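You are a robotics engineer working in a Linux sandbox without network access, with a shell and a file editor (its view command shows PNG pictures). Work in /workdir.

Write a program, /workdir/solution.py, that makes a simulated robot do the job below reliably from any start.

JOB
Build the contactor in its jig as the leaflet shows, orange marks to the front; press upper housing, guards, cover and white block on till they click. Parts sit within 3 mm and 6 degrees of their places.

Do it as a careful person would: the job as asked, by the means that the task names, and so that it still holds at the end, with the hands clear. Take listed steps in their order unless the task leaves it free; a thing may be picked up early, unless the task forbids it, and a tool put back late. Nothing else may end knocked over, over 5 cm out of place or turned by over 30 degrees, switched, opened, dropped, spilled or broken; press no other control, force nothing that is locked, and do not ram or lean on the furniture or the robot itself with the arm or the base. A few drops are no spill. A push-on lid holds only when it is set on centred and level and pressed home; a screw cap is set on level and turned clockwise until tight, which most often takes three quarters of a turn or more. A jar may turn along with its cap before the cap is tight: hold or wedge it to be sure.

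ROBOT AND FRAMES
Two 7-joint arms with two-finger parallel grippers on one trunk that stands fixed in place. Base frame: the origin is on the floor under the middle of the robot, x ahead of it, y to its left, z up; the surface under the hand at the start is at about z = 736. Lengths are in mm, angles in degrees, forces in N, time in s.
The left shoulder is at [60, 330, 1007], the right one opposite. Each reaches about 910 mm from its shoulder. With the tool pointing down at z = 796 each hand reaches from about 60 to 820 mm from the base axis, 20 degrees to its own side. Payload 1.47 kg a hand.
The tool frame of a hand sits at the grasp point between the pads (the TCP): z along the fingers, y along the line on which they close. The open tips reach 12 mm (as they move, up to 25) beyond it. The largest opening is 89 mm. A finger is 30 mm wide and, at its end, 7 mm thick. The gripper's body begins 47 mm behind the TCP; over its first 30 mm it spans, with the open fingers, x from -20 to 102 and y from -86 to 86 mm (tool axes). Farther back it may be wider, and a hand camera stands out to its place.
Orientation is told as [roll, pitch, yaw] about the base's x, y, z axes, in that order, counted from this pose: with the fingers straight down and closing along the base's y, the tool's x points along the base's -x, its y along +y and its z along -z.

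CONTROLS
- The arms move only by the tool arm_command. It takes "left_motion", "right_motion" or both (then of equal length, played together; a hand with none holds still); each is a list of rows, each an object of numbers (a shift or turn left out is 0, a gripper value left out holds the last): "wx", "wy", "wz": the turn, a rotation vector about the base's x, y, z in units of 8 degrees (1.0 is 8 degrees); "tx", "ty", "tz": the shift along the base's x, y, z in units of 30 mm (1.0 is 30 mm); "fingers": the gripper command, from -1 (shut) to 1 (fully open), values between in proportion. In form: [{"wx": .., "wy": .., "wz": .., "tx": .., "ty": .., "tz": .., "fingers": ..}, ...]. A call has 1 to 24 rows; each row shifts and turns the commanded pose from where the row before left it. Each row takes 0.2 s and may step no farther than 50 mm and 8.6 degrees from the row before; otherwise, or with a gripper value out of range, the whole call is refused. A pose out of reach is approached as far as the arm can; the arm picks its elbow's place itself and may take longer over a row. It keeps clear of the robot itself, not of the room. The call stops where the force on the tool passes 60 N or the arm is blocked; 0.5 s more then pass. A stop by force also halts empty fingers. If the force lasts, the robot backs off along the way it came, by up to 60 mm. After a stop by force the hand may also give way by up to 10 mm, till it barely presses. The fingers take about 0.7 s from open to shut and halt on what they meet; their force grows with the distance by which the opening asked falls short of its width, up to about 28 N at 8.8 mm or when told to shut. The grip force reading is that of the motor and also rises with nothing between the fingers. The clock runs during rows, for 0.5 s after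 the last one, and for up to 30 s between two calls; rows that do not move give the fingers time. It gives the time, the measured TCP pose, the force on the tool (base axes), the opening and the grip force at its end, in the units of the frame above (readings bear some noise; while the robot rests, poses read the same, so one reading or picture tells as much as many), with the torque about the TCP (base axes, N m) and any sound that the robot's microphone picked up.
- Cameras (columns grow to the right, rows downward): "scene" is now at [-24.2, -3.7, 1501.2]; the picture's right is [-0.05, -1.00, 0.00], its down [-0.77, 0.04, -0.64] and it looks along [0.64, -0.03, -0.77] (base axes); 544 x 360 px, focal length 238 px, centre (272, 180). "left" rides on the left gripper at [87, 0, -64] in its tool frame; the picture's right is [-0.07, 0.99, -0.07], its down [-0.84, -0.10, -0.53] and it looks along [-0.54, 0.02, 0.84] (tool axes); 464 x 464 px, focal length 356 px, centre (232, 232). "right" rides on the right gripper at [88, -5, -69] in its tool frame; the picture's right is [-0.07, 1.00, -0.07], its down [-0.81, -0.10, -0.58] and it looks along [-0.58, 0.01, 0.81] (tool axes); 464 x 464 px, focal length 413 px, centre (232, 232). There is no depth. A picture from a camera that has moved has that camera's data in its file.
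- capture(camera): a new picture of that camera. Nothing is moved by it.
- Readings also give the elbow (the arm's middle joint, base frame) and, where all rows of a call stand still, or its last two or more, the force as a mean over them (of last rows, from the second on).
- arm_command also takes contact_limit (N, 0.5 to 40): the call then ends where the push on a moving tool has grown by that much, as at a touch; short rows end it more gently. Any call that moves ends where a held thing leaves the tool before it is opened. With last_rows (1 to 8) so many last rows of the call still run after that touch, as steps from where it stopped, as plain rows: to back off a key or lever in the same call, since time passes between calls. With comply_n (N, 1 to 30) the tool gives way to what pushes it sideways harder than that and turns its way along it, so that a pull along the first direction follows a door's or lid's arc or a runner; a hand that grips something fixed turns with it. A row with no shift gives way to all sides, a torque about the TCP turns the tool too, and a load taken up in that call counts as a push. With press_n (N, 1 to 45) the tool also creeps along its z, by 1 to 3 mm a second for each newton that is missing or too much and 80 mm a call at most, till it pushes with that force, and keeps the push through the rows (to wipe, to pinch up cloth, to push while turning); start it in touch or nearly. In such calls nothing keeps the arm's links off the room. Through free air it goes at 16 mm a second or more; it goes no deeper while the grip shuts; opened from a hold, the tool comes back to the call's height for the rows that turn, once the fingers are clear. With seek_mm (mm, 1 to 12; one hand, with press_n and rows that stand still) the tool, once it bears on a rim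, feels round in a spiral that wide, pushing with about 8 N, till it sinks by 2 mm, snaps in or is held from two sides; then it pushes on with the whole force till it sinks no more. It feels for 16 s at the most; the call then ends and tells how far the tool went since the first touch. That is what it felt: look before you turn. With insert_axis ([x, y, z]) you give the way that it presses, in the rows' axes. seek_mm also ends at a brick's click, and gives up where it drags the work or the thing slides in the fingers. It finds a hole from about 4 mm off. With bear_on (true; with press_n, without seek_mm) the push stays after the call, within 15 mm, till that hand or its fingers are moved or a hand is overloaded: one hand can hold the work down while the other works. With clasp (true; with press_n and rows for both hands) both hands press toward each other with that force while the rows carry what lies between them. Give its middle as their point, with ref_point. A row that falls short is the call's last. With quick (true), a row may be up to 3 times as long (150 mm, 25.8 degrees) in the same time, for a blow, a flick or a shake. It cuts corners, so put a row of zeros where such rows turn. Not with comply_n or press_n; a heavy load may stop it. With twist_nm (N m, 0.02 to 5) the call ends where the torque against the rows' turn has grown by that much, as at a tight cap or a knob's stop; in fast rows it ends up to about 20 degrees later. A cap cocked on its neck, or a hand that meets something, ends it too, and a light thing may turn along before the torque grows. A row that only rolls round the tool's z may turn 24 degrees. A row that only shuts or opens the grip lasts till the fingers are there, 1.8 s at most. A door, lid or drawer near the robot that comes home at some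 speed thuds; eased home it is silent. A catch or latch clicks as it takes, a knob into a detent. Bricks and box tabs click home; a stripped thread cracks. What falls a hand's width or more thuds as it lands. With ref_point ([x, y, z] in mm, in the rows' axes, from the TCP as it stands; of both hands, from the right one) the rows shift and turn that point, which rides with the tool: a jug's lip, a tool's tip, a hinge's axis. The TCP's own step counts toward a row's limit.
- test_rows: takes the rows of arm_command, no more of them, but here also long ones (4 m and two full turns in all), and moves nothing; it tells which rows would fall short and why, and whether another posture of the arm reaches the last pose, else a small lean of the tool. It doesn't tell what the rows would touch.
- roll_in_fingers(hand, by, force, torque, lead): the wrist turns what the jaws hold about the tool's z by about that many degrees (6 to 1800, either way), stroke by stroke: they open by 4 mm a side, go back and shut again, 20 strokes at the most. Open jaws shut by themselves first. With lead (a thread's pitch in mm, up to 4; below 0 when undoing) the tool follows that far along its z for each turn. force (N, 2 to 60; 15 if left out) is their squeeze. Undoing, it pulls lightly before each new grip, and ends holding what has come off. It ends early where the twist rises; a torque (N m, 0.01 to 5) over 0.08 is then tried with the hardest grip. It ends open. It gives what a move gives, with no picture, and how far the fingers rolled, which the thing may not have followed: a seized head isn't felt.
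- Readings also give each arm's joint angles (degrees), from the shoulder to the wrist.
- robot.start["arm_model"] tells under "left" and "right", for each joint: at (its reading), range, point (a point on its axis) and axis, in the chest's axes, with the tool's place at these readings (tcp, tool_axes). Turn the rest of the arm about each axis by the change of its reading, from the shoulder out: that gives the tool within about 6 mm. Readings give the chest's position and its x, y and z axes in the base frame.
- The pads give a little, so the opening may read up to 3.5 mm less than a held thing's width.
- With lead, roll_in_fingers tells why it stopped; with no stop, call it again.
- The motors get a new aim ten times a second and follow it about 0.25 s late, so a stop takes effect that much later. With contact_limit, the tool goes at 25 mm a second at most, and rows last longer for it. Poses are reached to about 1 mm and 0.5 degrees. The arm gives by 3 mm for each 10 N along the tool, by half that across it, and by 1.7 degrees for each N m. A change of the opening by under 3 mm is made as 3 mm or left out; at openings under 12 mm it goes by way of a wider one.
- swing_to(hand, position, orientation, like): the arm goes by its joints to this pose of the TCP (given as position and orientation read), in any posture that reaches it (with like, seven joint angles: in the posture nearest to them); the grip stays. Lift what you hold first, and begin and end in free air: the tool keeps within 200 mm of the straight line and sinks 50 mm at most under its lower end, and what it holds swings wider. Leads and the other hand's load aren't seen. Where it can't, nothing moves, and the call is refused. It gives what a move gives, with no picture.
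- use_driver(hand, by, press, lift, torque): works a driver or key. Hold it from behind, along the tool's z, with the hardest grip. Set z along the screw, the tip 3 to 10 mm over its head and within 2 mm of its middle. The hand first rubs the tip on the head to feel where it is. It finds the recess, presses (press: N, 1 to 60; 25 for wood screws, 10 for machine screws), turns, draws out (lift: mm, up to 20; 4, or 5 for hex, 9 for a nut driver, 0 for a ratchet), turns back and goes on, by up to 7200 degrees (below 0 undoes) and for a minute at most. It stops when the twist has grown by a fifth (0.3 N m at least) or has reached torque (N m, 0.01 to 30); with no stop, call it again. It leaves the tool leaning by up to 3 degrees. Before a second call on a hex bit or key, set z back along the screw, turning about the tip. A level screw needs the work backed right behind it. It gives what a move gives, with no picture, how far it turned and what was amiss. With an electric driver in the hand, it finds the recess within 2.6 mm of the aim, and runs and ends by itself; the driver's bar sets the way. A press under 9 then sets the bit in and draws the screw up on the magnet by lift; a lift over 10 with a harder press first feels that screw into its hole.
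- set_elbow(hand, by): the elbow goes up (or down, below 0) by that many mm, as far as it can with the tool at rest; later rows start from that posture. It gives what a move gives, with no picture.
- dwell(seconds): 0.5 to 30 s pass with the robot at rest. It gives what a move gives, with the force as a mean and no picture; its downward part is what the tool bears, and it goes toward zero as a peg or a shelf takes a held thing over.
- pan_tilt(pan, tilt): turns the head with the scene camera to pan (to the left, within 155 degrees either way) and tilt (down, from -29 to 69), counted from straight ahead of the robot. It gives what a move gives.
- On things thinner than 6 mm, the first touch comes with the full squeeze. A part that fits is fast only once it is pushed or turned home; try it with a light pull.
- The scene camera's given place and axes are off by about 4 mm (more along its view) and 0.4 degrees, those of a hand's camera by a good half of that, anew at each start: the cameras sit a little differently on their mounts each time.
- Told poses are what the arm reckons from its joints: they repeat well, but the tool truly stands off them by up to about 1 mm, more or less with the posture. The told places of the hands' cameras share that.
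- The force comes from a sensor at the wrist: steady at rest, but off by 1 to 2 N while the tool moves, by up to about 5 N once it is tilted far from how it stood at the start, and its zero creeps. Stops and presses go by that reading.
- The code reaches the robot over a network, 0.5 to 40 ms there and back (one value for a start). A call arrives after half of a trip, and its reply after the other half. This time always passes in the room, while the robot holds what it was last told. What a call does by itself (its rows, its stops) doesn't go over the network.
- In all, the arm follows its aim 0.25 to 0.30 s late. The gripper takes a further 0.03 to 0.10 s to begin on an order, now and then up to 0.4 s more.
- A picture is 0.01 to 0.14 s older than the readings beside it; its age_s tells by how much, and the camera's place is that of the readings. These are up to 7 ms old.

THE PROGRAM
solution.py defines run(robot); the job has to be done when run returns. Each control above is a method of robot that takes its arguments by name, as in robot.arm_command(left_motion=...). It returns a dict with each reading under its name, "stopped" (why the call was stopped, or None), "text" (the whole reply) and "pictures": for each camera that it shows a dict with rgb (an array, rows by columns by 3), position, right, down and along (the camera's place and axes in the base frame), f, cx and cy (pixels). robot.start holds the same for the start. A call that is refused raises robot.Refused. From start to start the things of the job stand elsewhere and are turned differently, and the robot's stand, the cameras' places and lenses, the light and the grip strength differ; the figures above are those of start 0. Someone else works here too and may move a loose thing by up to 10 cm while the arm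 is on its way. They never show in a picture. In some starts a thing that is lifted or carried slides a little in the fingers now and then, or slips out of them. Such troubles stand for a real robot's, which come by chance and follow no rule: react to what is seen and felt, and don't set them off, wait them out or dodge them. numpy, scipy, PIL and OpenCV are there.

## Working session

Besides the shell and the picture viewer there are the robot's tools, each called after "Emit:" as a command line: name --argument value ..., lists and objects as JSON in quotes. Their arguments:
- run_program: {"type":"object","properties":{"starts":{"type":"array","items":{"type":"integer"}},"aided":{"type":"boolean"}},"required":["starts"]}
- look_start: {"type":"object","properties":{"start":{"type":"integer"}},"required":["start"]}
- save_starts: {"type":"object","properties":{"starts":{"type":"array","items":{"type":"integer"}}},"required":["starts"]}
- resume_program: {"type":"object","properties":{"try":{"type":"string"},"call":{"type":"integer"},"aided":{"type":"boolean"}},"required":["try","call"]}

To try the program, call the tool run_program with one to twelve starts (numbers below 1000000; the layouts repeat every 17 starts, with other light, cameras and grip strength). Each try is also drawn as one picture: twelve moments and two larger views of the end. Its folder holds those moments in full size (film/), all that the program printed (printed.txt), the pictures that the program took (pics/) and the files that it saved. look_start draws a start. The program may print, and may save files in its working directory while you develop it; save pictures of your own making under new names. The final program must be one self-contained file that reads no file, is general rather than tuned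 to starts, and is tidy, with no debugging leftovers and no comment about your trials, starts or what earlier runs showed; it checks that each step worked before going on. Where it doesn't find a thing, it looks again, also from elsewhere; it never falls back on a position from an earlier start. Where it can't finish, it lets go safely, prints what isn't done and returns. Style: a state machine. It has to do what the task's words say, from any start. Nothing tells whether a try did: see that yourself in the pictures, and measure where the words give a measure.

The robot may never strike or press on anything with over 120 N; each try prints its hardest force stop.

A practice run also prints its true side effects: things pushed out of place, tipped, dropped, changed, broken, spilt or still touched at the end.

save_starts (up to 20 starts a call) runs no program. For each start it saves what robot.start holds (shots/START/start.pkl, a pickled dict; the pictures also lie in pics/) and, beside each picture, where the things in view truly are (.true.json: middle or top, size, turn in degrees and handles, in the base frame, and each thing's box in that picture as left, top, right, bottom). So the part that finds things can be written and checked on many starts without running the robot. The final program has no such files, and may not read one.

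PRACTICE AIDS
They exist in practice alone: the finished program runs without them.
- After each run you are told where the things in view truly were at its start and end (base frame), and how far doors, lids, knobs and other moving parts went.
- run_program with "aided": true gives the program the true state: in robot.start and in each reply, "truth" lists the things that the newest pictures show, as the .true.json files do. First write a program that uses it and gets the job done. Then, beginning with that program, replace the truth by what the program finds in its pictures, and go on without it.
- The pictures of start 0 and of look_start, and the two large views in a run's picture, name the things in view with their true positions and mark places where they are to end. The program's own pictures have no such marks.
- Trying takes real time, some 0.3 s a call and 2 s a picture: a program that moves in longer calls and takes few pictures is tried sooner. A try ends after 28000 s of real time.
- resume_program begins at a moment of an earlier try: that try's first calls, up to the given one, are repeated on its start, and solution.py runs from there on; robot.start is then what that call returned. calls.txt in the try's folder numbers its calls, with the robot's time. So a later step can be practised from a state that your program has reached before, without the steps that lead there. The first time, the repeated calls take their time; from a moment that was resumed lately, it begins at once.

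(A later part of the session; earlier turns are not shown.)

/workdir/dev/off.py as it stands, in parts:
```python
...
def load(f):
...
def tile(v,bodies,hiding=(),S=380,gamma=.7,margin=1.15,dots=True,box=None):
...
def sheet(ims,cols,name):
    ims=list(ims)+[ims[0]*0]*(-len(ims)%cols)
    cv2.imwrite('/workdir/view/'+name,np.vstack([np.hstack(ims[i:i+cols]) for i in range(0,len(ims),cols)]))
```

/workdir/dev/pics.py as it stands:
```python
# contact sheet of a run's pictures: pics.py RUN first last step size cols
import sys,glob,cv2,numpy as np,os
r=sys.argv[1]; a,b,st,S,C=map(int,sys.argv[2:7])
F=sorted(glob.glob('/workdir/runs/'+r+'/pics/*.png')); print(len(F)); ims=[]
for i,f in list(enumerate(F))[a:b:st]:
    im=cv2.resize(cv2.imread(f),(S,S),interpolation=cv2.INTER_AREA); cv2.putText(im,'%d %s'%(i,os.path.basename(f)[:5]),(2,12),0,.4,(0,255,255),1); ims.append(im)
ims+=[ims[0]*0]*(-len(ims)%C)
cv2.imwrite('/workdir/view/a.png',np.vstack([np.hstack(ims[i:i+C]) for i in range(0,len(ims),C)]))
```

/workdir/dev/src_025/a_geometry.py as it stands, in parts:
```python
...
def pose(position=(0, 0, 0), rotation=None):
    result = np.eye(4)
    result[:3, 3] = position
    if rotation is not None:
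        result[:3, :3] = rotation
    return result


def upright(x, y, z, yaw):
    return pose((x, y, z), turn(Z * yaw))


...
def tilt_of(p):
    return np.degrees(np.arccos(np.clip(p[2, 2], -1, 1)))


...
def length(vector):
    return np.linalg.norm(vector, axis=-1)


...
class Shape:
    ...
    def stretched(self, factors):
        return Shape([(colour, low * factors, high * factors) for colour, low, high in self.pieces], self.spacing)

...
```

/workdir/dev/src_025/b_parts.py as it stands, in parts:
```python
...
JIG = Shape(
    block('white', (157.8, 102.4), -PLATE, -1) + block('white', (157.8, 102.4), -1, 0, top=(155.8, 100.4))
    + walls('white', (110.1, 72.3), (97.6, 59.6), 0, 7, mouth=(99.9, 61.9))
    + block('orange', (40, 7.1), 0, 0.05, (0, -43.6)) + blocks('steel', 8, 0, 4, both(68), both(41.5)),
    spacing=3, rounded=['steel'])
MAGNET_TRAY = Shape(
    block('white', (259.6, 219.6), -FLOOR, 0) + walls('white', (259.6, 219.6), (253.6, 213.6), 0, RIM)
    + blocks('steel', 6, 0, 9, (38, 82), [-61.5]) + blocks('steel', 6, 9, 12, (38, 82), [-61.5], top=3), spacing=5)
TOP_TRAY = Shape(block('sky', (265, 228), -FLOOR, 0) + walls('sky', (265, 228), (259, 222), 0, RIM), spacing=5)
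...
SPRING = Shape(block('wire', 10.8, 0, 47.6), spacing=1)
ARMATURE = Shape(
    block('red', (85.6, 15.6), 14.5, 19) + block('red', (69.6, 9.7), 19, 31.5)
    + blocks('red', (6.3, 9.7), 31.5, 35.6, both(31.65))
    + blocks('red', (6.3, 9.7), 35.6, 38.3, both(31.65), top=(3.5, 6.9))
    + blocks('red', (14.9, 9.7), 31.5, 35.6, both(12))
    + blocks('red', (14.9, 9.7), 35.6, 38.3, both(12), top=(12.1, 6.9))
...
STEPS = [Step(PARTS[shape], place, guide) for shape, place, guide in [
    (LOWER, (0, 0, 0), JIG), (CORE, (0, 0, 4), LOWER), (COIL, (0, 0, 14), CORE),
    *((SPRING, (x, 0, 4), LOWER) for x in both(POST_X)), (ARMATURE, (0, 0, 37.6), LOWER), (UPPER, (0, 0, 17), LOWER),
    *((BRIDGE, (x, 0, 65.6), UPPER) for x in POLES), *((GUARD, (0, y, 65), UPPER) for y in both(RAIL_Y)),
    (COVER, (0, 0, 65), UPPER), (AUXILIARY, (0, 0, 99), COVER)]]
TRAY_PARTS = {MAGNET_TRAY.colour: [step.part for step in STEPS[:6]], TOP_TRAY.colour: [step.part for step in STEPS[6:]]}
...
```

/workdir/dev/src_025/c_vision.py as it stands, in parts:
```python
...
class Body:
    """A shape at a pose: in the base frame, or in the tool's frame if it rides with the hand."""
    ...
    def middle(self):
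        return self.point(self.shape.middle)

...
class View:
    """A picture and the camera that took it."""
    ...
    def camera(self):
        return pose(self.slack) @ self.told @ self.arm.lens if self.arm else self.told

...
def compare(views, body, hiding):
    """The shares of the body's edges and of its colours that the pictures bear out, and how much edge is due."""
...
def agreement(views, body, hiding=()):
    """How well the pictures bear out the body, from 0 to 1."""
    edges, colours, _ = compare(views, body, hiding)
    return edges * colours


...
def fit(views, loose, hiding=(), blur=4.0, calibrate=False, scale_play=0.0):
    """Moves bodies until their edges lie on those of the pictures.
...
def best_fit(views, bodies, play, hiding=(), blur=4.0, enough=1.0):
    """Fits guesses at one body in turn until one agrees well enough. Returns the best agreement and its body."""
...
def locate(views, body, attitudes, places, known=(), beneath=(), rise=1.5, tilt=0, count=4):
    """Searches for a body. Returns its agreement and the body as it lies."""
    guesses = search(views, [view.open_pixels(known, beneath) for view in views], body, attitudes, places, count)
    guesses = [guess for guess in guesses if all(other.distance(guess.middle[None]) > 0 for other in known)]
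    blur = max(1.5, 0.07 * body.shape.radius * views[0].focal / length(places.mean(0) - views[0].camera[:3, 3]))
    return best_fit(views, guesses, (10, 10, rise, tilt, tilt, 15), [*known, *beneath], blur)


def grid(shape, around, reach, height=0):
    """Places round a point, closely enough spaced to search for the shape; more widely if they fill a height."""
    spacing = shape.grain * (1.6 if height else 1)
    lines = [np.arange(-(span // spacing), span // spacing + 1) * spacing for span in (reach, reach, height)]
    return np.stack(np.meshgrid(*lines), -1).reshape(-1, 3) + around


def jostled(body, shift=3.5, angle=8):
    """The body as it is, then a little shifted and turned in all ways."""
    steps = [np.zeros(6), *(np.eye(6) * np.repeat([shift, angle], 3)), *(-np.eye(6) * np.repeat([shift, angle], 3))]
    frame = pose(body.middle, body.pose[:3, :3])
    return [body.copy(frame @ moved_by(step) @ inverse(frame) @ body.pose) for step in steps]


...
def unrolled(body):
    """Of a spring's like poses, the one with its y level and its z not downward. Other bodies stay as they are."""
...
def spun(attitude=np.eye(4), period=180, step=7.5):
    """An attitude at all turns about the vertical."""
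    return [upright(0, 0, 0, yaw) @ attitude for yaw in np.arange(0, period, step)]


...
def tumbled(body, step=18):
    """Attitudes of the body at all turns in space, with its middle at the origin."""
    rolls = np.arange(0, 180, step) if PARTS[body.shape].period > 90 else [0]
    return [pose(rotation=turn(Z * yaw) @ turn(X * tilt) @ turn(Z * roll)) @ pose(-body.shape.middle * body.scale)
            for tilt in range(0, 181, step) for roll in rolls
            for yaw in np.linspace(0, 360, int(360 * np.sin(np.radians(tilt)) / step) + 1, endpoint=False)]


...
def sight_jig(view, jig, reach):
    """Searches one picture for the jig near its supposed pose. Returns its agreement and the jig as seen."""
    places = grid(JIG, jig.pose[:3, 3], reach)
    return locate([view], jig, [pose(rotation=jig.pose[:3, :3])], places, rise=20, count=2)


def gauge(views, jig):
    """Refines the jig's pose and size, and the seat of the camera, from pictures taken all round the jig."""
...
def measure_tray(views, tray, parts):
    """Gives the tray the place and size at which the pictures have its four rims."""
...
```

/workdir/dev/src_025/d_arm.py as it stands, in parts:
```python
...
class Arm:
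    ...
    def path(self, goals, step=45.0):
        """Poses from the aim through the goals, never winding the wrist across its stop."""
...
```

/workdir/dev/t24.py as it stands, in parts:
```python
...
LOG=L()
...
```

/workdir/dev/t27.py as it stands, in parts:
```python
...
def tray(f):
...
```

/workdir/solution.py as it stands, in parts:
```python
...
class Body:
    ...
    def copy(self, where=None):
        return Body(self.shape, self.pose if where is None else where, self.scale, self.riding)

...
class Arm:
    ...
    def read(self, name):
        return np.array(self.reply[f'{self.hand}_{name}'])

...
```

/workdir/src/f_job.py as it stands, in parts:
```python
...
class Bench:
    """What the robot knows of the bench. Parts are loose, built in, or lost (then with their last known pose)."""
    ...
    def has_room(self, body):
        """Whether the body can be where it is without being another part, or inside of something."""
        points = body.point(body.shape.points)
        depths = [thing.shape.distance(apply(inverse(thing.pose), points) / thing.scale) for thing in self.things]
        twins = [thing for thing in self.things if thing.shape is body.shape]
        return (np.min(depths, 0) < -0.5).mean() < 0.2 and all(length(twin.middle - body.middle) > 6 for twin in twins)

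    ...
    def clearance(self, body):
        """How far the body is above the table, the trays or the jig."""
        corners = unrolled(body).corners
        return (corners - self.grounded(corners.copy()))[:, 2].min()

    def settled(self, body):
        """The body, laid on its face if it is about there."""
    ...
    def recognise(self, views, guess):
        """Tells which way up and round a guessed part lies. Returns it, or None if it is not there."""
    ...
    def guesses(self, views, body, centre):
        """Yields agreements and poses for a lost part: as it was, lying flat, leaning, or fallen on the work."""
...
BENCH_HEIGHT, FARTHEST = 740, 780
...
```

```bash
cd /workdir && cat src/b_parts.py; cat src/e_plan.py
```

```text
# ---------------------------------------------------------------- the things of the job

# Range of each colour in logarithms of red over green, blue over green, and brightness over the picture's.
COLOURS = {
    'black': ((-0.13, -0.04, -9), (0.07, 0.13, 0)), 'steel': ((-0.24, -0.08, -9), (0.08, 0.16, 0.3)),
    'grey': ((-0.06, -0.05, -0.5), (0.05, 0.05, 0.8)), 'label': ((-0.06, -0.08, -0.3), (0.05, 0.05, 9)),
    'white': ((-0.05, -0.12, 0), (0.07, 0.04, 9)), 'silver': ((-0.15, -0.06, -0.4), (0.05, 0.15, 9)),
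    'wire': ((-0.35, -0.2, -0.7), (0.07, 0.1, 0.6)), 'sky': ((-0.35, 0.11, -0.4), (-0.08, 0.3, 9)),
    'red': ((0.5, -0.85, -9), (9, 0.35, 9)), 'orange': ((0.18, -9, -9), (9, 0.1, 9)),
    'copper': ((0.12, -9, -9), (1.25, -0.15, 9)), 'yellow': ((0.05, -9, -9), (0.9, -0.25, 9)),
    'brass': ((-0.03, -9, -9), (0.3, -0.2, 9)), 'green': ((-9, -9, -9), (-0.2, -0.15, 9)),
    'blue': ((-9, 0.33, -9), (-0.15, 9, 9)), 'navy': ((-9, 0.3, -9), (-0.1, 9, 9))}


def both(value):
    return -value, value


# Nominal sizes in mm. Origin under the middle, x along the contactor, its front toward -y.
POLES = (-24, 0, 24)
POST_X = 37
RAIL_Y = 24
PLATE = 10
FLOOR, RIM = 4, 6

JIG = Shape(
    block('white', (157.8, 102.4), -PLATE, -1) + block('white', (157.8, 102.4), -1, 0, top=(155.8, 100.4))
    + walls('white', (110.1, 72.3), (97.6, 59.6), 0, 7, mouth=(99.9, 61.9))
    + block('orange', (40, 7.1), 0, 0.05, (0, -43.6)) + blocks('steel', 8, 0, 4, both(68), both(41.5)),
    spacing=3, rounded=['steel'])
MAGNET_TRAY = Shape(
    block('white', (259.6, 219.6), -FLOOR, 0) + walls('white', (259.6, 219.6), (253.6, 213.6), 0, RIM)
    + blocks('steel', 6, 0, 9, (38, 82), [-61.5]) + blocks('steel', 6, 9, 12, (38, 82), [-61.5], top=3), spacing=5)
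TOP_TRAY = Shape(block('sky', (265, 228), -FLOOR, 0) + walls('sky', (265, 228), (259, 222), 0, RIM), spacing=5)
LOWER = Shape(
    block('black', (96, 58), 0, 4) + walls('black', (96, 58), (87.2, 49.3), 4, 17)
    + walls('black', (91.1, 53.1), (87.2, 49.3), 17, 21)
    + walls('black', (91.1, 53.1), (87.2, 49.3), 21, 23, top=(87.21, 49.31))
    + walls('black', (61.8, 19.9), (57.5, 15.5), 4, 14, mouth=(59.9, 17.8))
    + blocks('black', 6.2, 4, 22, both(POST_X)) + blocks('black', 6.2, 22, 25, both(POST_X), top=3)
    + block('orange', (40, 0.1), 8, 14.7, (0, -29)), spacing=2.5)
CORE = Shape(
    block('steel', (56, 14), 0, 10) + block('steel', (14, 14), 10, 29) + block('steel', (14, 14), 29, 30, top=(12, 12))
    + blocks('steel', (9, 14), 10, 29, both(23.5)) + blocks('steel', (9, 14), 29, 30, both(23.5), top=(7, 12))
    + blocks('copper', (2.2, 12), 30, 30.05, both(23.5)))
COIL = Shape(
    walls('white', (35.8, 41.8), (17.1, 17.1), 26.2, 28) + walls('white', (35.8, 41.8), (17.1, 17.1), 0, 1.8)
    + walls('white', (19, 19), (17.1, 17.1), 1.8, 26.2) + walls('yellow', (31, 36), (19, 19), 1.8, 26.2)
    + block('brass', (6, 5), 28, 28.05, (11, 17)) + block('brass', (6, 5), 28, 28.05, (-11, -17)), rounded=['yellow'])
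SPRING = Shape(block('wire', 10.8, 0, 47.6), spacing=1)
ARMATURE = Shape(
    block('red', (85.6, 15.6), 14.5, 19) + block('red', (69.6, 9.7), 19, 31.5)
    + blocks('red', (6.3, 9.7), 31.5, 35.6, both(31.65))
    + blocks('red', (6.3, 9.7), 35.6, 38.3, both(31.65), top=(3.5, 6.9))
    + blocks('red', (14.9, 9.7), 31.5, 35.6, both(12))
    + blocks('red', (14.9, 9.7), 35.6, 38.3, both(12), top=(12.1, 6.9))
    + block('steel', (55.6, 13.6), 7.8, 14.5) + blocks('steel', (9, 13.6), 0, 7.8, both(23.3))
    + block('steel', (13.6, 13.6), 0, 7.8))
UPPER = Shape(
    walls('grey', (96, 58), (70.8, 11.2), 46, 48.2) + walls('grey', (96, 58), (92, 54), 0, 46)
    + block('black', (91, 53), 45.8, 46) + blocks('black', (74, 5), 48.2, 52.8, [0], both(RAIL_Y))
    + blocks('black', (74, 5), 52.8, 54, [0], both(RAIL_Y), top=(71.6, 2.6))
    + blocks('brass', (7.2, 12.3), 48.2, 48.25, POLES, both(15.5))
    + blocks('grey', (5.3, 5.3), 48.2, 51.1, both(35), both(13))
    + block('orange', (40, 0.1), 1.5, 7.8, (0, -29)) + block('label', (50, 0.1), 16.8, 32.7, (0, -29)), spacing=2.5)
BRIDGE = Shape(
    block('copper', (7.8, 26.9), 4, 13.4) + block('copper', (7.8, 26.9), 13.4, 13.9, top=(6.8, 25.9))
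    + blocks('silver', (7.8, 7.7), 0, 4, [0], both(9.6)), spacing=1)
GUARD = Shape(
    block('blue', (77.7, 8.7), 7.3, 23) + walls('navy', (77.7, 8.7), (75, 6), 0, 7.3)
    + blocks('black', 5.5, 23, 23.05, POLES), spacing=1.2)
COVER = Shape(
    walls('black', (80, 36), (77.6, 33.6), 0, 32) + block('black', (80, 36), 32, 33.7)
    + walls('black', (29.2, 23.2), (25.5, 19.5), 33.7, 37.8, mouth=(27.5, 21.6))
    + blocks('steel', (2.2, 24), 33.7, 33.75, (*both(24), *both(29), *both(34))))
AUXILIARY = Shape(
    block('white', (39.8, 29.8), 4.8, 23) + block('white', (39.8, 29.8), 23, 24, top=(37.8, 27.8))
    + block('black', (24, 18), 0, 4.8) + block('green', (12.1, 8.1), 24, 24.05)
    + blocks('silver', 4.9, 24, 24.05, both(13), both(9)))


class Hold(NamedTuple):
    """A box of the part that the pads can take along an axis, how deep they best reach, and their least bite."""
    axis: np.ndarray
    size: tuple
    top: float
    depth: float = 15
    bite: float = 1.5


class Press(NamedTuple):
    """Where the fingertips press a part home: their closing axis, their opening, and the height of the face."""
    axis: np.ndarray
    opening: float
    height: float


class Part(NamedTuple):
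    """period is the turn after which it looks the same; lead how far above its seat it first engages."""
    name: str
    shape: Shape
    period: float
    lead: float
    holds: list
    press: Press = None


class Step(NamedTuple):
    """A part, its place in the jig, and the shape that guides it there."""
    part: Part
    place: tuple
    guide: Shape


PARTS = {part.shape: part for part in [
    Part('lower housing', LOWER, 360, 7, [Hold(Y, (96, 58, 17), 17, 8), Hold(Z, (91, 53, 23), 23)]),
    Part('core', CORE, 180, 11, [Hold(Y, (56, 14, 30), 30), Hold(X, (56, 14, 30), 30, 12), Hold(Z, (56, 14, 30), 30)]),
    Part('coil', COIL, 180, 20, [Hold(axis, (35.8, 41.8, 28), 28, 10) for axis in (Y, X, Z)]),
    Part('spring', SPRING, 30, 22, [Hold(Y, (10.8, 10.8, 32), 47.6, 14, 3), Hold(Z, (10.8, 10.8, 47.6), 47.6, 9, 3)]),
    Part('armature', ARMATURE, 180, 7, [Hold(Y, (69.6, 9.7, 16.6), 35.6, 13), Hold(X, (69.6, 9.7, 16.6), 35.6, 12),
                                        Hold(X, (55.6, 13.6, 14.5), 14.5, 12), Hold(Z, (55.6, 9.7, 38.3), 38.3)]),
    Part('upper housing', UPPER, 360, 11,
         [Hold(Y, (96, 58, 48.2), 48.2, 22), Hold(Z, (74, 53, 54), 54)], Press(Y, 21, 48.2)),
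    Part('contact bridge', BRIDGE, 180, 7,
         [Hold(axis, (7.8, 26.9, 13.9), 13.9, depth) for axis, depth in ((Y, 8), (X, 10), (Z, 10))]),
    Part('guard', GUARD, 180, 6,
         [Hold(axis, (77.7, 8.7, 23), 23, depth) for axis, depth in ((X, 14), (Y, 9), (Z, 9))], Press(X, 0, 23)),
    Part('cover', COVER, 180, 16, [Hold(Y, (80, 36, 33.7), 33.7, 9), Hold(X, (80, 36, 33.7), 33.7, 18),
                                   Hold(Z, (29.2, 23.2, 37.8), 37.8)], Press(X, 38, 33.7)),
    Part('white block', AUXILIARY, 180, 5, [Hold(Y, (39.8, 29.8, 19), 24, 14), Hold(X, (39.8, 29.8, 19), 24, 14),
                                            Hold(Z, (24, 18, 24), 24)], Press(X, 0, 24))]}

STEPS = [Step(PARTS[shape], place, guide) for shape, place, guide in [
    (LOWER, (0, 0, 0), JIG), (CORE, (0, 0, 4), LOWER), (COIL, (0, 0, 14), CORE),
    *((SPRING, (x, 0, 4), LOWER) for x in both(POST_X)), (ARMATURE, (0, 0, 37.6), LOWER), (UPPER, (0, 0, 17), LOWER),
    *((BRIDGE, (x, 0, 65.6), UPPER) for x in POLES), *((GUARD, (0, y, 65), UPPER) for y in both(RAIL_Y)),
    (COVER, (0, 0, 65), UPPER), (AUXILIARY, (0, 0, 99), COVER)]]
TRAY_PARTS = {MAGNET_TRAY.colour: [step.part for step in STEPS[:6]], TOP_TRAY.colour: [step.part for step in STEPS[6:]]}

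FINGER = Shape(
    block('black', (30.3, 1.5), 6, 38, (0, 0.75)) + block('black', (22.5, 1.5), 2, 6, (0, 0.75), top=(30.3, 1.5))
    + block('black', (30.3, 5.5), 4, 38, (0, 4.25)) + block('black', (25.4, 5.5), 0.5, 4, (0, 4.25), top=(30.3, 5.5))
    + block('black', (17, 5.5), 7.5, 38, (0, 9.75)) + block('black', (24, 20), 36, 75, (0, 11), top=(24, 22)),
    spacing=2)
PALM = Shape(
    block('black', (44, 172), -77, -47) + block('black', (40, 40), -85, -47, (84, 0))
    + block('black', (76, 110), -150, -77) + block('black', (100, 100), -195, -150)
    + block('black', 250, -235, -195, top=160) + block('black', 250, -300, -235), spacing=100)
TABLE = Shape(block('green', (4000, 4000), -300, 0), spacing=4000)


# ---------------------------------------------------------------- choosing a grip

PAD_POINTS = np.array([(x, 0, -z) for x in range(-13, 14) for z in np.arange(3.5, 8, 0.5)])
PAD_MARGINS = np.min([-2 - PAD_POINTS[:, 2], 15 - abs(PAD_POINTS[:, 0]), 0.7 * (9.3 - abs(PAD_POINTS) @ (1, 0, -1))], 0)


class Grip(NamedTuple):
    """The tool's pose in the part's frame, the width between the pads, and how deep they reach."""
    cost: float
    pose: np.ndarray
    width: float
    depth: float


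class Target(NamedTuple):
    """A pose to bring a part to, from a height above it: its seat, or a place on a tray's floor to grip it anew."""
    cost: float
    pose: np.ndarray
    lift: float
    floor: float = None

    @property
    def is_seat(self):
        return self.floor is None


class Stance(NamedTuple):
    """An arm with its fingers turned one way to a part, about the least that it strains, and the poses it reaches."""
    cost: float
    least: float
    arm: Arm
    hold: Hold
    axes: np.ndarray
    sources: list
    targets: list


class Plan(NamedTuple):
    cost: float
    arm: Arm
    body: Body
    grip: Grip
    opening: float
    target: Target


def tool_axes(closing, lean):
    along = turn(closing * lean) @ (Y if closing[2] else -Z)
    return np.column_stack([np.cross(closing, along), closing, along])


def lowest_finger(tool, opening):
    return tool[2, 3] + (finger_corners(opening) @ tool[2, :3]).min()


def grips_with(body, hold, axes):
    """Yields the grips on a hold with the tool so turned. The bite is the radius of the spot that a pad covers."""
    half = np.multiply(hold.size, body.scale / 2)
    width, middle = 2 * half @ hold.axis, Z * (hold.top * body.scale - half[2])
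    entry, foot = 1 / (abs(axes[:, 2]) / half).max(), body.corners[:, 2].min()
    for depth, aside in product(np.arange(hold.depth * body.scale, -3, -1.2), (0, -3, 3, -5, 5, -7, 7, -9, 9, -11, 11)):
        on_part = (half - abs((PAD_POINTS + (aside, 0, depth - entry)) @ axes.T))[:, hold.axis == 0].min(1)
        bite = np.minimum(on_part, PAD_MARGINS).max()
        where = pose(middle + axes @ (aside, 0, depth - entry - tip_reach(width)), axes)
        if bite >= hold.bite and lowest_finger(body.pose @ where, width) > foot:
            cost = 7 * (1 - depth / hold.depth / body.scale) + abs(aside) / 5 + max(0, 2 - bite) * 6
            yield Grip(cost, where, width, depth)


class Surroundings:
    """The things that the hand has to keep clear of."""

    def __init__(self, things):
        self.things = things
        self.points = np.vstack([thing.point(thing.shape.points[::3]) for thing in things])
        self.corners = np.unique(np.vstack([Z, *(thing.corners for thing in things if thing.shape in PARTS)]), axis=0)

    def distances(self, tool, openings):
        """Yields the hand's distances from things; those from what the parts stand on count for more."""
        fingers = [finger.copy(tool @ finger.pose) for width in openings for finger in fingers_at(min(width, WIDEST))]
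        palm = Body(PALM, tool)
        hand = np.vstack([*(finger.point(FINGER.points) for finger in fingers), palm.corners])
        for thing in self.things:
            yield thing.distance(hand) * (1 if thing.shape in PARTS else 1.7)
        yield palm.distance(self.points) - 3
        for finger in fingers:
            yield finger.distance(self.corners)

    def crowding(self, tool, *openings):
        """A cost that grows as the hand comes near things."""
        room = 3.5
        for distance in self.distances(tool, openings):
            room = min(room, distance)
            if room < 0.3:
                return np.inf
        return (3.5 - room) ** 2 / 2


def same_poses(part, where):
    return [where @ upright(0, 0, 0, yaw) for yaw in range(0, 360, part.period)]


def cheapest(options, extra, limit):
    """The best (cost, item) under the limit, once an extra cost is added that is only worked out where it matters."""
    best = limit, None
    for cost, item in sorted(options, key=first):
        if cost < best[0]:
            best = min(best, (cost + extra(item), item), key=first)
    return best


def settings(arm, grip, targets):
    """Yields costs and targets for a part in this grip, raised where the fingers would meet the tray before it."""
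    for target in targets:
        if target.pose[2, :3] @ grip.pose[:3, 2] < -0.3:
            tips = lowest_finger(target.pose @ grip.pose, grip.width)
            drop = 0 if target.is_seat else max(0, target.floor + 1 - tips)
            where = raised(target.pose, drop)
            cost = target.cost + drop + (drop / 4) ** 2 + arm.strain(where @ grip.pose, target.lift)
            yield cost, target._replace(pose=where)


def plan_setting(arm, grip, targets, surroundings, limit):
    """The cheapest of the targets for a part in this grip."""
    return cheapest(settings(arm, grip, targets),
                    lambda target: surroundings.crowding(target.pose @ grip.pose, grip.width, grip.width + 5), limit)


def plan_taking(arm, grip, sources, surroundings, limit):
    """The cheapest of a part's like poses to take it in with this grip, together with the opening to come with."""
    strains = [arm.strain(source @ grip.pose, 30) for source in sources]
    ways = [(strain + (14 - play) / 6, (source, grip.width + play))
            for strain, source in zip(strains, sources) for play in (14, 7)]
    return cheapest(ways, lambda way: surroundings.crowding(way[0] @ grip.pose, grip.width, way[1]), limit)


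def stances(arms, body, targets):
    """Yields the ways in which an arm can point its fingers at the body and then at some of the targets."""
    part = PARTS[body.shape]
    for (rank, hold), flip, lean, arm in product(enumerate(part.holds), (1, -1), range(-180, 180, 5), arms):
        axes = tool_axes(flip * hold.axis, lean)
        grip = pose(Z * (hold.top - hold.size[2] / 2) * body.scale - 25 * axes[:, 2], axes)
        sources = [(arm.strain(source @ grip, 30), source) for source in same_poses(part, body.pose)]
        if min(map(first, sources)) < np.inf:
            goals = [(target.cost + arm.strain(target.pose @ grip, target.lift), target) for target in targets]
            detour = length(body.middle - arm.shoulder) - min(length(body.middle - other.shoulder) for other in arms)
            least = max(0, min(map(first, sources)) + min(map(first, goals)) - 1)
            yield Stance(2 * rank + detour / 50, least, arm, hold, axes,
                         *([item for cost, item in options if cost < np.inf] for options in (sources, goals)))


def plan_transfer(arms, body, targets, surroundings, limit):
    """The cheapest way under the limit for one of the arms to take the body to one of the targets, or None."""
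    best, itself = None, Surroundings([body.copy(np.eye(4))])
    options = stances(arms, body, targets) if targets else []
    for stance in sorted(options, key=lambda stance: stance.cost + stance.least):
        if stance.cost + stance.least >= limit:
            break
        for grip in sorted(grips_with(body.copy(stance.sources[0]), stance.hold, stance.axes), key=first):
            cost = stance.cost + grip.cost
            if cost + stance.least >= limit:
                break
            taking, way = plan_taking(stance.arm, grip, stance.sources, surroundings, limit - cost)
            if way and itself.crowding(grip.pose, grip.width + 3) < np.inf:
                setting, target = plan_setting(stance.arm, grip, stance.targets, surroundings, limit - cost - taking)
                if target:
                    limit = cost + taking + setting
                    best = Plan(limit, stance.arm, body.copy(way[0]), grip, way[1], target)
    return best


def plan_press(arms, body, working):
    """The arm, and its tool's pose, with the fingertips set on the body where it is pressed home."""
    press, options = PARTS[body.shape].press, []
    for arm, flip, lean in product(arms, (1, -1), range(-20, 21, 5)):
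        axes = tool_axes(flip * press.axis, lean)
        corner = axes @ (-13 * np.sign(axes[2, 0].round(3)), 0, tip_reach(press.opening * body.scale))
        tool = upright(*body.point(Z * press.height), yaw_of(body.pose)) @ pose(-corner, axes)
        options.append((arm.strain(tool, 22) + abs(lean) + 3 * (arm is not working), arm, tool))
    return min(options, key=first)[1:]
```

```bash
cd /workdir && cat dev/show.py | head -60; cat > dev/t40.py <<'E'
# offline replay of 026_start1030 from its saved pictures
import json,glob,pickle,os,time
exec(open('/workdir/solution.py' if len(os.sys.argv)<2 else os.sys.argv[1]).read())
R='/workdir/runs/026_start1030/pics/'
def pic(n,h='left'):
    d=json.load(open(R+'%03d_%s.json'%(n,h))); d['rgb']=cv2.imread(R+'%03d_%s.png'%(n,h))[...,::-1].copy(); return d
E
python - <<'E'
import json
print(open('/workdir/runs/026_start1030/pics/000_left.json').read())
E
ls shots | tr '\n' ' '
```

```text
exec(open('/workdir/dev/off.py').read())
ALL=dict(SH,jig=JIG); ALL['magnet parts tray']=MAGNET_TRAY; ALL['top parts tray']=TOP_TRAY
def kept(f):
    d=pickle.load(open(f,'rb')); vs=[]; a=None
    for pic,mount,lens,cast,off,op in d['views']:
        a=a or FakeArm('x',mount); a.lens,a.cast,a.offset,a.opening=lens,cast,off,op; vs.append(View(pic,a)); vs[-1].truth=pic.get('truth',[])
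    def S(n):
        if isinstance(n,str): return ALL[n]
        t=MAGNET_TRAY if n[0]=='white' else TOP_TRAY; return t.stretched(n[1]/t.high)
    B=lambda L:[Body(S(n),p,s,r) for n,p,s,r in L]
    return vs,B(d['bodies']),B(d['hiding']),d
if __name__=='__main__' and sys.argv[0].endswith('show.py'):
    # usage: show.py size cols dots pattern...
    S,cols,dots=map(int,sys.argv[1:4]); ims=[]
    for pat in sys.argv[4:]:
        for f in sorted(glob.glob('/workdir/runs/'+pat+'*.pkl')):
            vs,B,H,d=kept(f)
            for v in vs:
                im=tile(v,B,H,S=S,dots=dots,margin=1.15 if len(B)>1 else 1.5); cv2.putText(im,f.split('start')[1][:-4]+' %d'%d['step'],(3,14),0,.5,(0,255,255),1); ims.append(im)
    sheet(ims,cols,'a.png')
{"position": [425.3, 172.3, 1045.2], "right": [-0.0504, 0.9987, 0.0065], "down": [0.8545, 0.0397, 0.5181], "along": [0.5172, 0.0317, -0.8554], "f": 436.2, "cx": 232.0, "cy": 232.0, "age_s": 0.04}
0 1 10 11 12 13 14 15 16 17 18 19 2 20 21 22 23 24 25 26 27 28 29 3 30 31 32 33 34 37 4 41 5 6 7 8 9 
```

Emit:
save_starts --starts '[1030]'

```text
shots/1030: start.pkl, pics/000_scene.true.json, pics/000_right.true.json, pics/000_left.true.json
```

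```bash
cd /workdir && cat dev/off.py | head -70; cat > dev/t40.py <<'E'
# offline replay of 026_start1030 from its saved pictures
exec(open('/workdir/dev/t24.py').read())
import json
R='/workdir/runs/026_start1030/pics/'
def pic(n,h='left'):
    d=json.load(open(R+'%03d_%s.json'%(n,h))); d['rgb']=cv2.imread(R+'%03d_%s.png'%(n,h))[...,::-1].copy(); return d
class Rb: start=pickle.load(open('/workdir/shots/1030/start.pkl','rb'))
class A(Arm):
    opening=75
a=A(Rb,'left')
if not os.path.exists('/workdir/dev/s1030.pkl'):
    view=View(pic(7,'scene')); found=[]
    for shape in (MAGNET_TRAY, JIG, TOP_TRAY):
        places = grid(shape, (600, 0, BENCH_HEIGHT - shape.low[2]), 500)
        found.append(locate([view], Body(shape, np.eye(4), .97), spun(), places, found, rise=0)[1])
    jig=found[1]; vs=[]
    for n in (34,36,39,41,44):
        vs.append(View(pic(n),a)); s,jig=sight_jig(vs[-1],jig,50)
    a.cast=np.median([v.cast for v in vs],0); gauge(vs,jig); print(agreement(vs,jig),jig.pose[:3,3],jig.scale)
    b=Bench(); b.jig=jig; b.scale=jig.scale; tray=found[0]; tray.pose[2,3],tray.scale=b.floor,b.scale
    a.opening=88.7; vs=[View(pic(n),a) for n in (47,49,52)]
    fit(vs, [(tray, tray.pose, (20, 20, 0, 0, 0, 5))], blur=12); parts=[]
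    for part in sorted(TRAY_PARTS['white'], key=lambda part: -part.shape.radius):
        s,body=locate(vs,Body(part.shape,tray.pose,b.scale),spun(period=180 if part.period > 90 else 1),grid(part.shape, tray.pose[:3, 3], 170), parts, rise=0.7); parts.append(body); print(part.name,s)
    measure_tray(vs,tray,parts)
    pickle.dump((a.lens,a.cast,jig.pose,jig.scale,tray.pose,tray.shape.high,found[2].pose,[p.pose for p in parts if p.shape is ARMATURE][0]),open('/workdir/dev/s1030.pkl','wb'))
a.lens,a.cast,jp,sc,tp,th,tt,ap=pickle.load(open('/workdir/dev/s1030.pkl','rb')); a.opening=88.7
b=Bench(); b.scale=sc; b.jig=Body(JIG,jp,sc); b.trays=[Body(TOP_TRAY,tt,sc),Body(MAGNET_TRAY.stretched(th/MAGNET_TRAY.high),tp,sc)]; b.trays[0].pose[2,3]=b.floor
b.loose=[Body(ARMATURE,ap,sc)]
for s in STEPS[:4]: b.built.append(Body(s.part.shape,b.seat,sc))
if sys.argv[0].endswith('t40.py'):
    vs=[View(pic(n),a) for n in (248,250,252)]; close=[View(pic(n),a) for n in (254,256,258)]
    lost=Body(SPRING,upright(555,230,b.floor,0),sc)
    for s,g in b.guesses(vs,lost,np.array([555,230,b.floor+15])):
        print('guess %.2f'%s,g and (g.middle.round(1),round(tilt_of(g.pose))))
        if s>.22:
            LOG.o=[]; r=b.recognise(close,g); print('   ',LOG.o,r)
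            sc_,body=best_fit(close,jostled(g),(3,3,3,8,8,8),b.things,enough=.7)
            print('   ',sc_,body.middle.round(1),tilt_of(body.pose),compare(close,body,b.things),b.has_room(b.settled(body)),b.clearance(body))
            keep=body
    sheet([tile(v,[keep],b.things,S=400,dots=1,margin=1.5) for v in close],3,'a.png')
E
python dev/t40.py
```

```text
import os; os.environ['OMP_NUM_THREADS']='1'; os.environ['OPENBLAS_NUM_THREADS']='1'
import glob,pickle,time,sys
for _f in sorted(glob.glob('/workdir/src/[a-z]_*.py')): exec(compile(open(_f).read(),_f,'exec'))
np.set_printoptions(precision=2,suppress=True,linewidth=170)
SH={'lower housing':LOWER,'laminated core':CORE,'contactor coil':COIL,'return spring':SPRING,'armature':ARMATURE,'contact bridge':BRIDGE,'upper housing':UPPER,'terminal guard':GUARD,'arc cover':COVER,'auxiliary block':AUXILIARY}
class FakeArm:
    fingers=Arm.fingers
    def __init__(s,hand,mount): s.hand=hand; s.mount=mount; s.lens=np.eye(4); s.opening=88; s.cast=None; s.offset=np.zeros(3)
_vi=View.__init__
def _init(s,p,a=None):
    _vi(s,p,a); s.raw=p['rgb']
View.__init__=_init
def surveys():
    return sorted(glob.glob('/workdir/runs/00[78]_start*/survey.pkl'),key=lambda f:int(f.split('start')[1].split('/')[0]))
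def load(f):
    rec=pickle.load(open(f,'rb')); rec['n']=int(f.split('start')[1].split('/')[0])
    arms={h:FakeArm(h,m) for h,m in rec['mount'].items()}; V={}
    for tag,h,op,pic,tr in rec['views']:
        arms[h].opening=op; V.setdefault((tag,h),[]).append(View(pic,arms[h]))
    rec['arms']=arms; rec['V']=V
    T=list(rec['truth'].values()); rec['T']=T
    rec['floor']=np.mean([t['centre'][2]-t['size'][2]/2 for t in T if t['name'] in SH])
    a=[(t['size'][0],(SH[t['name']].high-SH[t['name']].low)[0]) for t in T if t['name'] in SH and t['size'][0]>50]
    rec['scale']=np.sum(a,0)[0]/np.sum(a,0)[1]
    return rec
def tile(v,bodies,hiding=(),S=380,gamma=.7,margin=1.15,dots=True,box=None):
    U=[];Tt=[]
    for b in bodies:
        i,w=v.edges_of(b,[*hiding,*bodies]); fr=v.frame_of(b)
        if not len(i): continue
        p=apply(fr,b.shape.points[i]*b.scale); uv=v.pixels(p)
        n=unit(v.pixels(p+.1*b.shape.tangents[i]@fr[:3,:3].T)-uv)[:,::-1]*(-1,1)
        U.append(uv); Tt.append(v.relief(b.shape).nearest(uv,n,.8)[1])
    if not U: return cv2.resize(v.raw[...,::-1],(S,S))
    uv=np.vstack(U); tot=np.concatenate(Tt); bb=uv if box is None else np.vstack(U[:box])
    c=(bb.max(0)+bb.min(0))/2; r=(bb.max(0)-bb.min(0)).max()/2*margin; k=2*r/S
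    im=cv2.warpAffine(v.raw,np.array([[k,0,c[0]-r],[0,k,c[1]-r]]),(S,S),flags=cv2.INTER_CUBIC|cv2.WARP_INVERSE_MAP)
    im=np.ascontiguousarray((255*(im[...,::-1]/255.)**gamma).astype(np.uint8))
    if dots:
        for p,t in zip((uv-c+r)/k,tot): cv2.circle(im,(int(p[0]*8),int(p[1]*8)),6,(0,255,0) if t>.3 else (0,0,255),-1,cv2.LINE_AA,3)
    return im
def sheet(ims,cols,name):
    ims=list(ims)+[ims[0]*0]*(-len(ims)%cols)
    cv2.imwrite('/workdir/view/'+name,np.vstack([np.hstack(ims[i:i+cols]) for i in range(0,len(ims),cols)]))
0.9272494715215085 [609.47  50.98 745.56] 0.9807386937190651
lower housing 0.774275888640849
armature 0.6471289719214948
core 0.7070954342264152
coil 0.6731225996669817
spring 0.620906600768786
spring 0.6137180518606749
guess 0.09 (array([555.3, 227.7, 762.8]), 8)
guess 0.42 (array([539.1, 209.7, 740.8]), 90)
    ['flips 0.29/-0/-3 0.29/-1/-2'] None
    0.28817961454021274 [538.9 209.6 741.4] 82.983045093536 (np.float64(0.39853028404331575), np.float64(0.7231059371861709), np.float64(446.0)) True -2.5023319354214664
guess 0.08 (array([635.5, 125.6, 768.9]), 0)
guess 0.48 (array([540.6, 206.1, 745.9]), 112)
    ['flips 0.56/94/-1 0.56/94/-1'] <__main__.Body object at 0x7fe39dca3cb0>
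    0.5596025845557488 [539.9 207.1 747.4] 109.23312965775276 (np.float64(0.5914200139681443), np.float64(0.9462016356211624), np.float64(517.5)) True -1.0112002703144753
```

View /workdir/view/a.png

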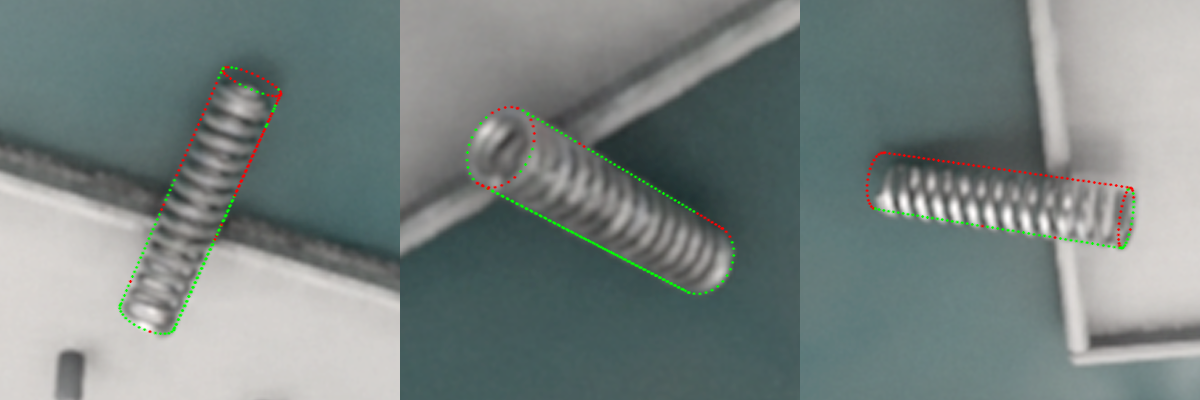

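```bash
cd /workdir && cat > dev/t41.py <<'E'
exec(open('/workdir/dev/t40.py').read())
ns=[int(os.path.basename(f)[:3]) for f in sorted(glob.glob(R+'*_left.png'))]; ns=[n for n in ns if n>=248]
T=np.array([541,207,748.])
sets=[ns[i:i+3] for i in range(0,len(ns),3)]
def aim(vs):
    M=sum(np.eye(3)-np.outer(v.camera[:3,2],v.camera[:3,2]) for v in vs); r=sum((np.eye(3)-np.outer(v.camera[:3,2],v.camera[:3,2]))@v.camera[:3,3] for v in vs)
    return np.mean([v.camera[:3,3] for v in vs],0)
vs=[View(pic(n),a) for n in sets[0]]
lost=Body(SPRING,upright(555,230,b.floor,0),sc)
G=[g for s,g in b.guesses(vs,lost,np.array([555,230,b.floor+15]))]
for s in sets:
    vs=[View(pic(n),a) for n in s]; c=aim(vs); o=''
    if c[2]<960 and length((c-T)[:2])<30:
        LOG.o=[]; r=[b.recognise(vs,g) for g in (G[1],G[3])]; o=LOG.o,[x and x.middle.round(1) for x in r]
    print(s,c.round(),o)
E
python dev/t41.py
```

```text
[248, 250, 252] [ 584.  147. 1037.] 
[254, 256, 258] [541. 203. 901.] (['flips 0.29/-0/-3 0.29/-1/-2', 'flips 0.56/94/-1 0.56/94/-1'], [None, array([539.8, 207.1, 748.4])])
[261, 263, 265] [536. 203. 911.] (['flips 0.29/5/-5 0.28/2/-5', 'flips 0.51/61/-1 0.50/65/-1'], [None, array([539.9, 207.4, 748.5])])
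[267, 269, 271] [ 605.   54. 1030.] 
[273, 276, 278] [538. 211. 904.] (['flips 0.27/-11/-2 0.28/-10/-2', 'flips 0.50/59/-1 0.52/75/-1'], [None, array([539.9, 207.2, 748.7])])
[280, 282, 284] [538. 214. 903.] (['flips 0.27/-16/-2 0.27/-1/-5', 'flips 0.55/86/-1 0.55/87/-1'], [None, array([539.8, 207.2, 748.7])])
[286, 288, 291] [ 633.  310. 1026.] 
[293, 295, 297] [542. 206. 904.] (['flips 0.30/4/-3 0.31/1/-3', 'flips 0.56/92/-1 0.56/92/-1'], [None, array([539.9, 207.3, 748.5])])
[299, 301, 303] [542. 206. 908.] (['flips 0.29/-9/-2 0.29/-11/-2', 'flips 0.54/75/-1 0.52/70/-1'], [None, array([539.9, 207.4, 748.4])])
[316, 319, 321] [ 737.  158. 1047.] 
[323, 325, 327] [778. 208. 934.] 
[329, 331, 333] [ 688.  346. 1043.] 
[336, 338, 340] [785. 185. 913.] 
[342, 344, 346] [788. 200. 931.] 
[348, 350, 352] [782. 195. 917.] 
[355, 357, 359] [ 469.  347. 1036.] 
[361, 363, 365] [538. 211. 901.] (['flips 0.25/-13/-2 0.25/-15/-2', 'flips 0.55/79/-1 0.55/89/-1'], [None, array([540. , 207.1, 748.6])])
[367, 369, 371] [540. 206. 911.] (['flips 0.28/-7/-2 0.27/-9/-2', 'flips 0.55/87/-1 0.55/86/-1'], [None, array([539.8, 207.1, 748.5])])
[373, 376, 378] [ 354.  147. 1037.] 
[380, 382, 384] [538. 210. 903.] (['flips 0.25/-26/-2 0.24/-27/-2', 'flips 0.54/82/-1 0.54/82/-1'], [None, array([539.7, 207.3, 748.6])])
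[386, 388, 390] [524. 200. 921.] (['flips 0.34/18/-6 0.34/16/-6', 'flips 0.55/81/-2 0.56/82/-2'], [None, array([539.8, 207.2, 748.9])])
[392, 395, 397] [551. 210. 913.] (['flips 0.33/13/-4 0.33/13/-4', 'flips 0.52/75/-0 0.52/75/-0'], [None, array([540.5, 207.6, 747.6])])
[399, 401, 403] [ 469.  -52. 1038.] 
[405, 407, 409] [571. 112. 911.] 
[411, 413, 416] [559. 110. 907.] 
[418, 420, 422] [ 658.  -27. 1047.] 
```

```bash
cd /workdir && cmp solution.py dev/final_026.py && echo same; cat > dev/t42.py <<'E'
exec(open('/workdir/dev/t40.py').read())
CASES=[((248,250,252),(254,256,258),(261,263,265)),((267,269,271),(273,276,278),(280,282,284)),((286,288,291),(293,295,297),(299,301,303)),((355,357,359),(361,363,365),(367,369,371)),((373,376,378),(380,382,384),(392,395,397))]
def one(c):
    vs,c1,c2=[[View(pic(n),a) for n in s] for s in c]
    ce=np.mean([v.camera[:3,3] for v in vs],0); ce[2]=b.floor+15
    lost=Body(SPRING,upright(584,147,b.floor,0),sc); o=[str(c[0])]
    for i,(s,g) in enumerate(b.guesses(vs,lost,ce)):
        if s>.22:
            LOG.o=[]; r=b.recognise(c1 if i<2 else c2,g); o.append('  %d guess %.2f %s tilt %.0f %s %s'%(i,s,g.middle.round(1),tilt_of(g.pose),LOG.o,r and (r.middle.round(1),round(tilt_of(r.pose)))))
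    return '\n'.join(o)
from multiprocessing import Pool
print(*Pool(2).map(one,CASES),sep='\n')
E
python dev/t42.py
```

```text
same
(248, 250, 252)
  1 guess 0.39 [540.  208.7 739.7] tilt 90 ['flips 0.29/-11/-1 0.29/-12/-1'] None
  3 guess 0.43 [540.2 204.6 749.9] tilt 128 ['flips 0.43/35/-4 0.43/34/-4'] None
(267, 269, 271)
  1 guess 0.48 [538.1 213.  740.9] tilt 90 ['flips 0.27/-11/-2 0.27/-11/-2'] None
  3 guess 0.58 [537.  213.8 739.9] tilt 94 ['flips 0.18/-32/-4 0.19/-26/-4'] None
(286, 288, 291)
  1 guess 0.33 [541.3 206.6 741.5] tilt 90 ['flips 0.30/5/-3 0.30/6/-3'] None
  3 guess 0.41 [540.9 207.  747. ] tilt 58 ['flips 0.49/57/-3 0.49/57/-3'] (array([540. , 208. , 749.6]), 67)
(355, 357, 359)
  1 guess 0.33 [540.5 204.3 740.5] tilt 90 ['flips 0.18/-56/-0 0.18/-54/-0'] None
  3 guess 0.41 [539.9 208.2 747.8] tilt 57 ['flips 0.51/74/-3 0.51/74/-3'] (array([539.9, 207.8, 749.8]), 67)
(373, 376, 378)
  1 guess 0.39 [538.5 209.9 739.7] tilt 90 ['flips 0.27/-16/-1 0.27/-17/-1'] None
  2 guess 0.34 [524.  199.9 758.5] tilt 0 ['flips 0.00/-69/4 0.00/-69/4'] None
  3 guess 0.52 [539.4 208.6 729.6] tilt 71 ['flips 0.21/-10/-18 0.21/-10/-18'] None
```

```bash
cd /workdir && ls runs/*/k*ident.pkl | wc -l; ls runs/*/k*ident.pkl | cut -d/ -f2 | cut -c1-3 | sort | uniq -c | tr '\n' ' '; cat > dev/t43.py <<'E'
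exec(open('/workdir/dev/t40.py').read())
CASES=[((248,250,252),(254,256,258),(261,263,265)),((267,269,271),(273,276,278),(280,282,284)),((286,288,291),(293,295,297),(299,301,303)),((355,357,359),(361,363,365),(367,369,371)),((373,376,378),(380,382,384),(392,395,397))]
def D(r): return r and '%s t%.0f'%(r.middle.round(1),tilt_of(unrolled(r).pose))
def one(c):
    vs,c1,c2=[[View(pic(n),a) for n in s] for s in c]
    ce=np.mean([v.camera[:3,3] for v in vs],0); ce[2]=b.floor+15
    lost=Body(SPRING,upright(584,147,b.floor,0),sc); o=[str(c[0])]
    for i,(s,g) in enumerate(b.guesses(vs,lost,ce)):
        if s>.22:
            v=c1 if i<2 else c2; t0=time.time()
            h=g; hs=[]
            for _ in range(4):
                x,h=best_fit(v,jostled(h),(3,3,3,8,8,8),b.things,enough=.7); hs.append('%.2f'%x)
            t1=time.time()
            x,k=locate(v,g,tumbled(g),grid(g.shape,g.middle+Z*4,g.shape.radius/2,9),beneath=b.things,rise=10,tilt=15,count=20)
            t2=time.time()
            LOG.o=[]; r=b.recognise(v,k)
            o.append('  %d climb %s %s %.0fs | search %.2f %s %.0fs %s %s'%(i,' '.join(hs),D(h),t1-t0,x,D(k),t2-t1,LOG.o,D(r)))
    return '\n'.join(o)
from multiprocessing import Pool
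print(*Pool(2).map(one,CASES),sep='\n')
E
python dev/t43.py
```

```text
441
     10 013      31 014      54 015      31 016      70 017      95 018      42 019      87 020       7 022      14 025 (248, 250, 252)
  1 climb 0.29 0.33 0.51 0.55 [538.9 207.  747. ] t71 3s | search 0.47 [540.1 206.5 747.4] t69 1s ['flips 0.56/105/-1 0.56/105/-1'] [539.7 207.1 748.6] t70
  3 climb 0.43 0.47 0.53 0.53 [539.9 207.6 747.5] t71 3s | search 0.50 [539.9 207.3 748. ] t71 2s ['flips 0.54/82/-1 0.53/82/-1'] [539.9 207.6 748.4] t71
(267, 269, 271)
  1 climb 0.27 0.28 0.29 0.29 [537.4 209.9 742.8] t78 3s | search 0.50 [539.8 207.1 747.5] t70 2s ['flips 0.54/73/-1 0.54/74/-1'] [539.9 207.2 748.7] t70
  3 climb 0.18 0.25 0.30 0.29 [537.9 212.6 738.7] t85 3s | search 0.57 [540.  207.1 748.6] t71 2s ['flips 0.53/78/-1 0.53/79/-1'] [539.8 207.3 748.5] t71
(286, 288, 291)
  1 climb 0.30 0.31 0.30 0.32 [538.9 209.8 741.3] t84 3s | search 0.54 [539.8 207.2 747.9] t71 1s ['flips 0.56/90/-1 0.56/90/-1'] [539.8 207.3 748.6] t70
  3 climb 0.49 0.51 0.53 0.53 [540.  207.2 747.6] t71 3s | search 0.51 [539.9 207.2 748.1] t71 1s ['flips 0.53/75/-1 0.53/75/-1'] [539.9 207.2 748.5] t71
(355, 357, 359)
  1 climb 0.18 0.27 0.52 0.54 [539.8 207.3 747.6] t70 3s | search 0.46 [540.  207.3 747.6] t71 1s ['flips 0.56/83/-1 0.56/83/-1'] [540.  207.2 748.5] t71
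  3 climb 0.51 0.56 0.54 0.54 [539.8 207.1 747.5] t70 3s | search 0.53 [539.9 207.1 747.6] t71 1s ['flips 0.55/85/-1 0.55/85/-1'] [539.9 207.1 748.5] t71
(373, 376, 378)
  1 climb 0.27 0.29 0.33 0.44 [537.5 208.6 744.1] t73 3s | search 0.52 [539.6 207.2 747.8] t70 1s ['flips 0.54/81/-1 0.54/81/-1'] [539.7 207.4 748.6] t70
  2 climb 0.00 0.01 0.02 0.02 [522.  198.5 769.2] t7 3s | search 0.30 [535.  201.4 752.8] t50 1s ['flips 0.30/-5/-2 0.30/-6/-5'] None
  3 climb 0.21 0.24 0.23 0.27 [540.2 207.4 735.8] t80 2s | search 0.34 [540.  209.7 740.1] t90 1s ['flips 0.37/18/-0 0.37/15/-0'] None
```

```bash
cd /workdir && for r in runs/026_*; do echo $r $(tail -1 $r/calls.txt) $(ls $r/pics/*.png | wc -l); done; cat runs/026_start1033/printed.txt; python dev/pics.py 026_start1033 20 200 2 150 10
```

```text
runs/026_start1028 614 1198.9 s swing_to 183
runs/026_start1029 424 782.1 s swing_to 114
runs/026_start1030 379 832.3 s swing_to 158
runs/026_start1031 481 906.3 s swing_to 148
runs/026_start1032 467 882.2 s swing_to 136
runs/026_start1033 479 827.0 s swing_to 116
runs/026_start1034 390 740.0 s swing_to 110
runs/026_start1035 445 889.4 s swing_to 126
runs/026_start1036 392 747.8 s swing_to 114
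runs/026_start1037 457 867.0 s swing_to 139
runs/026_start1038 514 1000.8 s swing_to 147
runs/026_start1039 437 856.3 s swing_to 125
116
```

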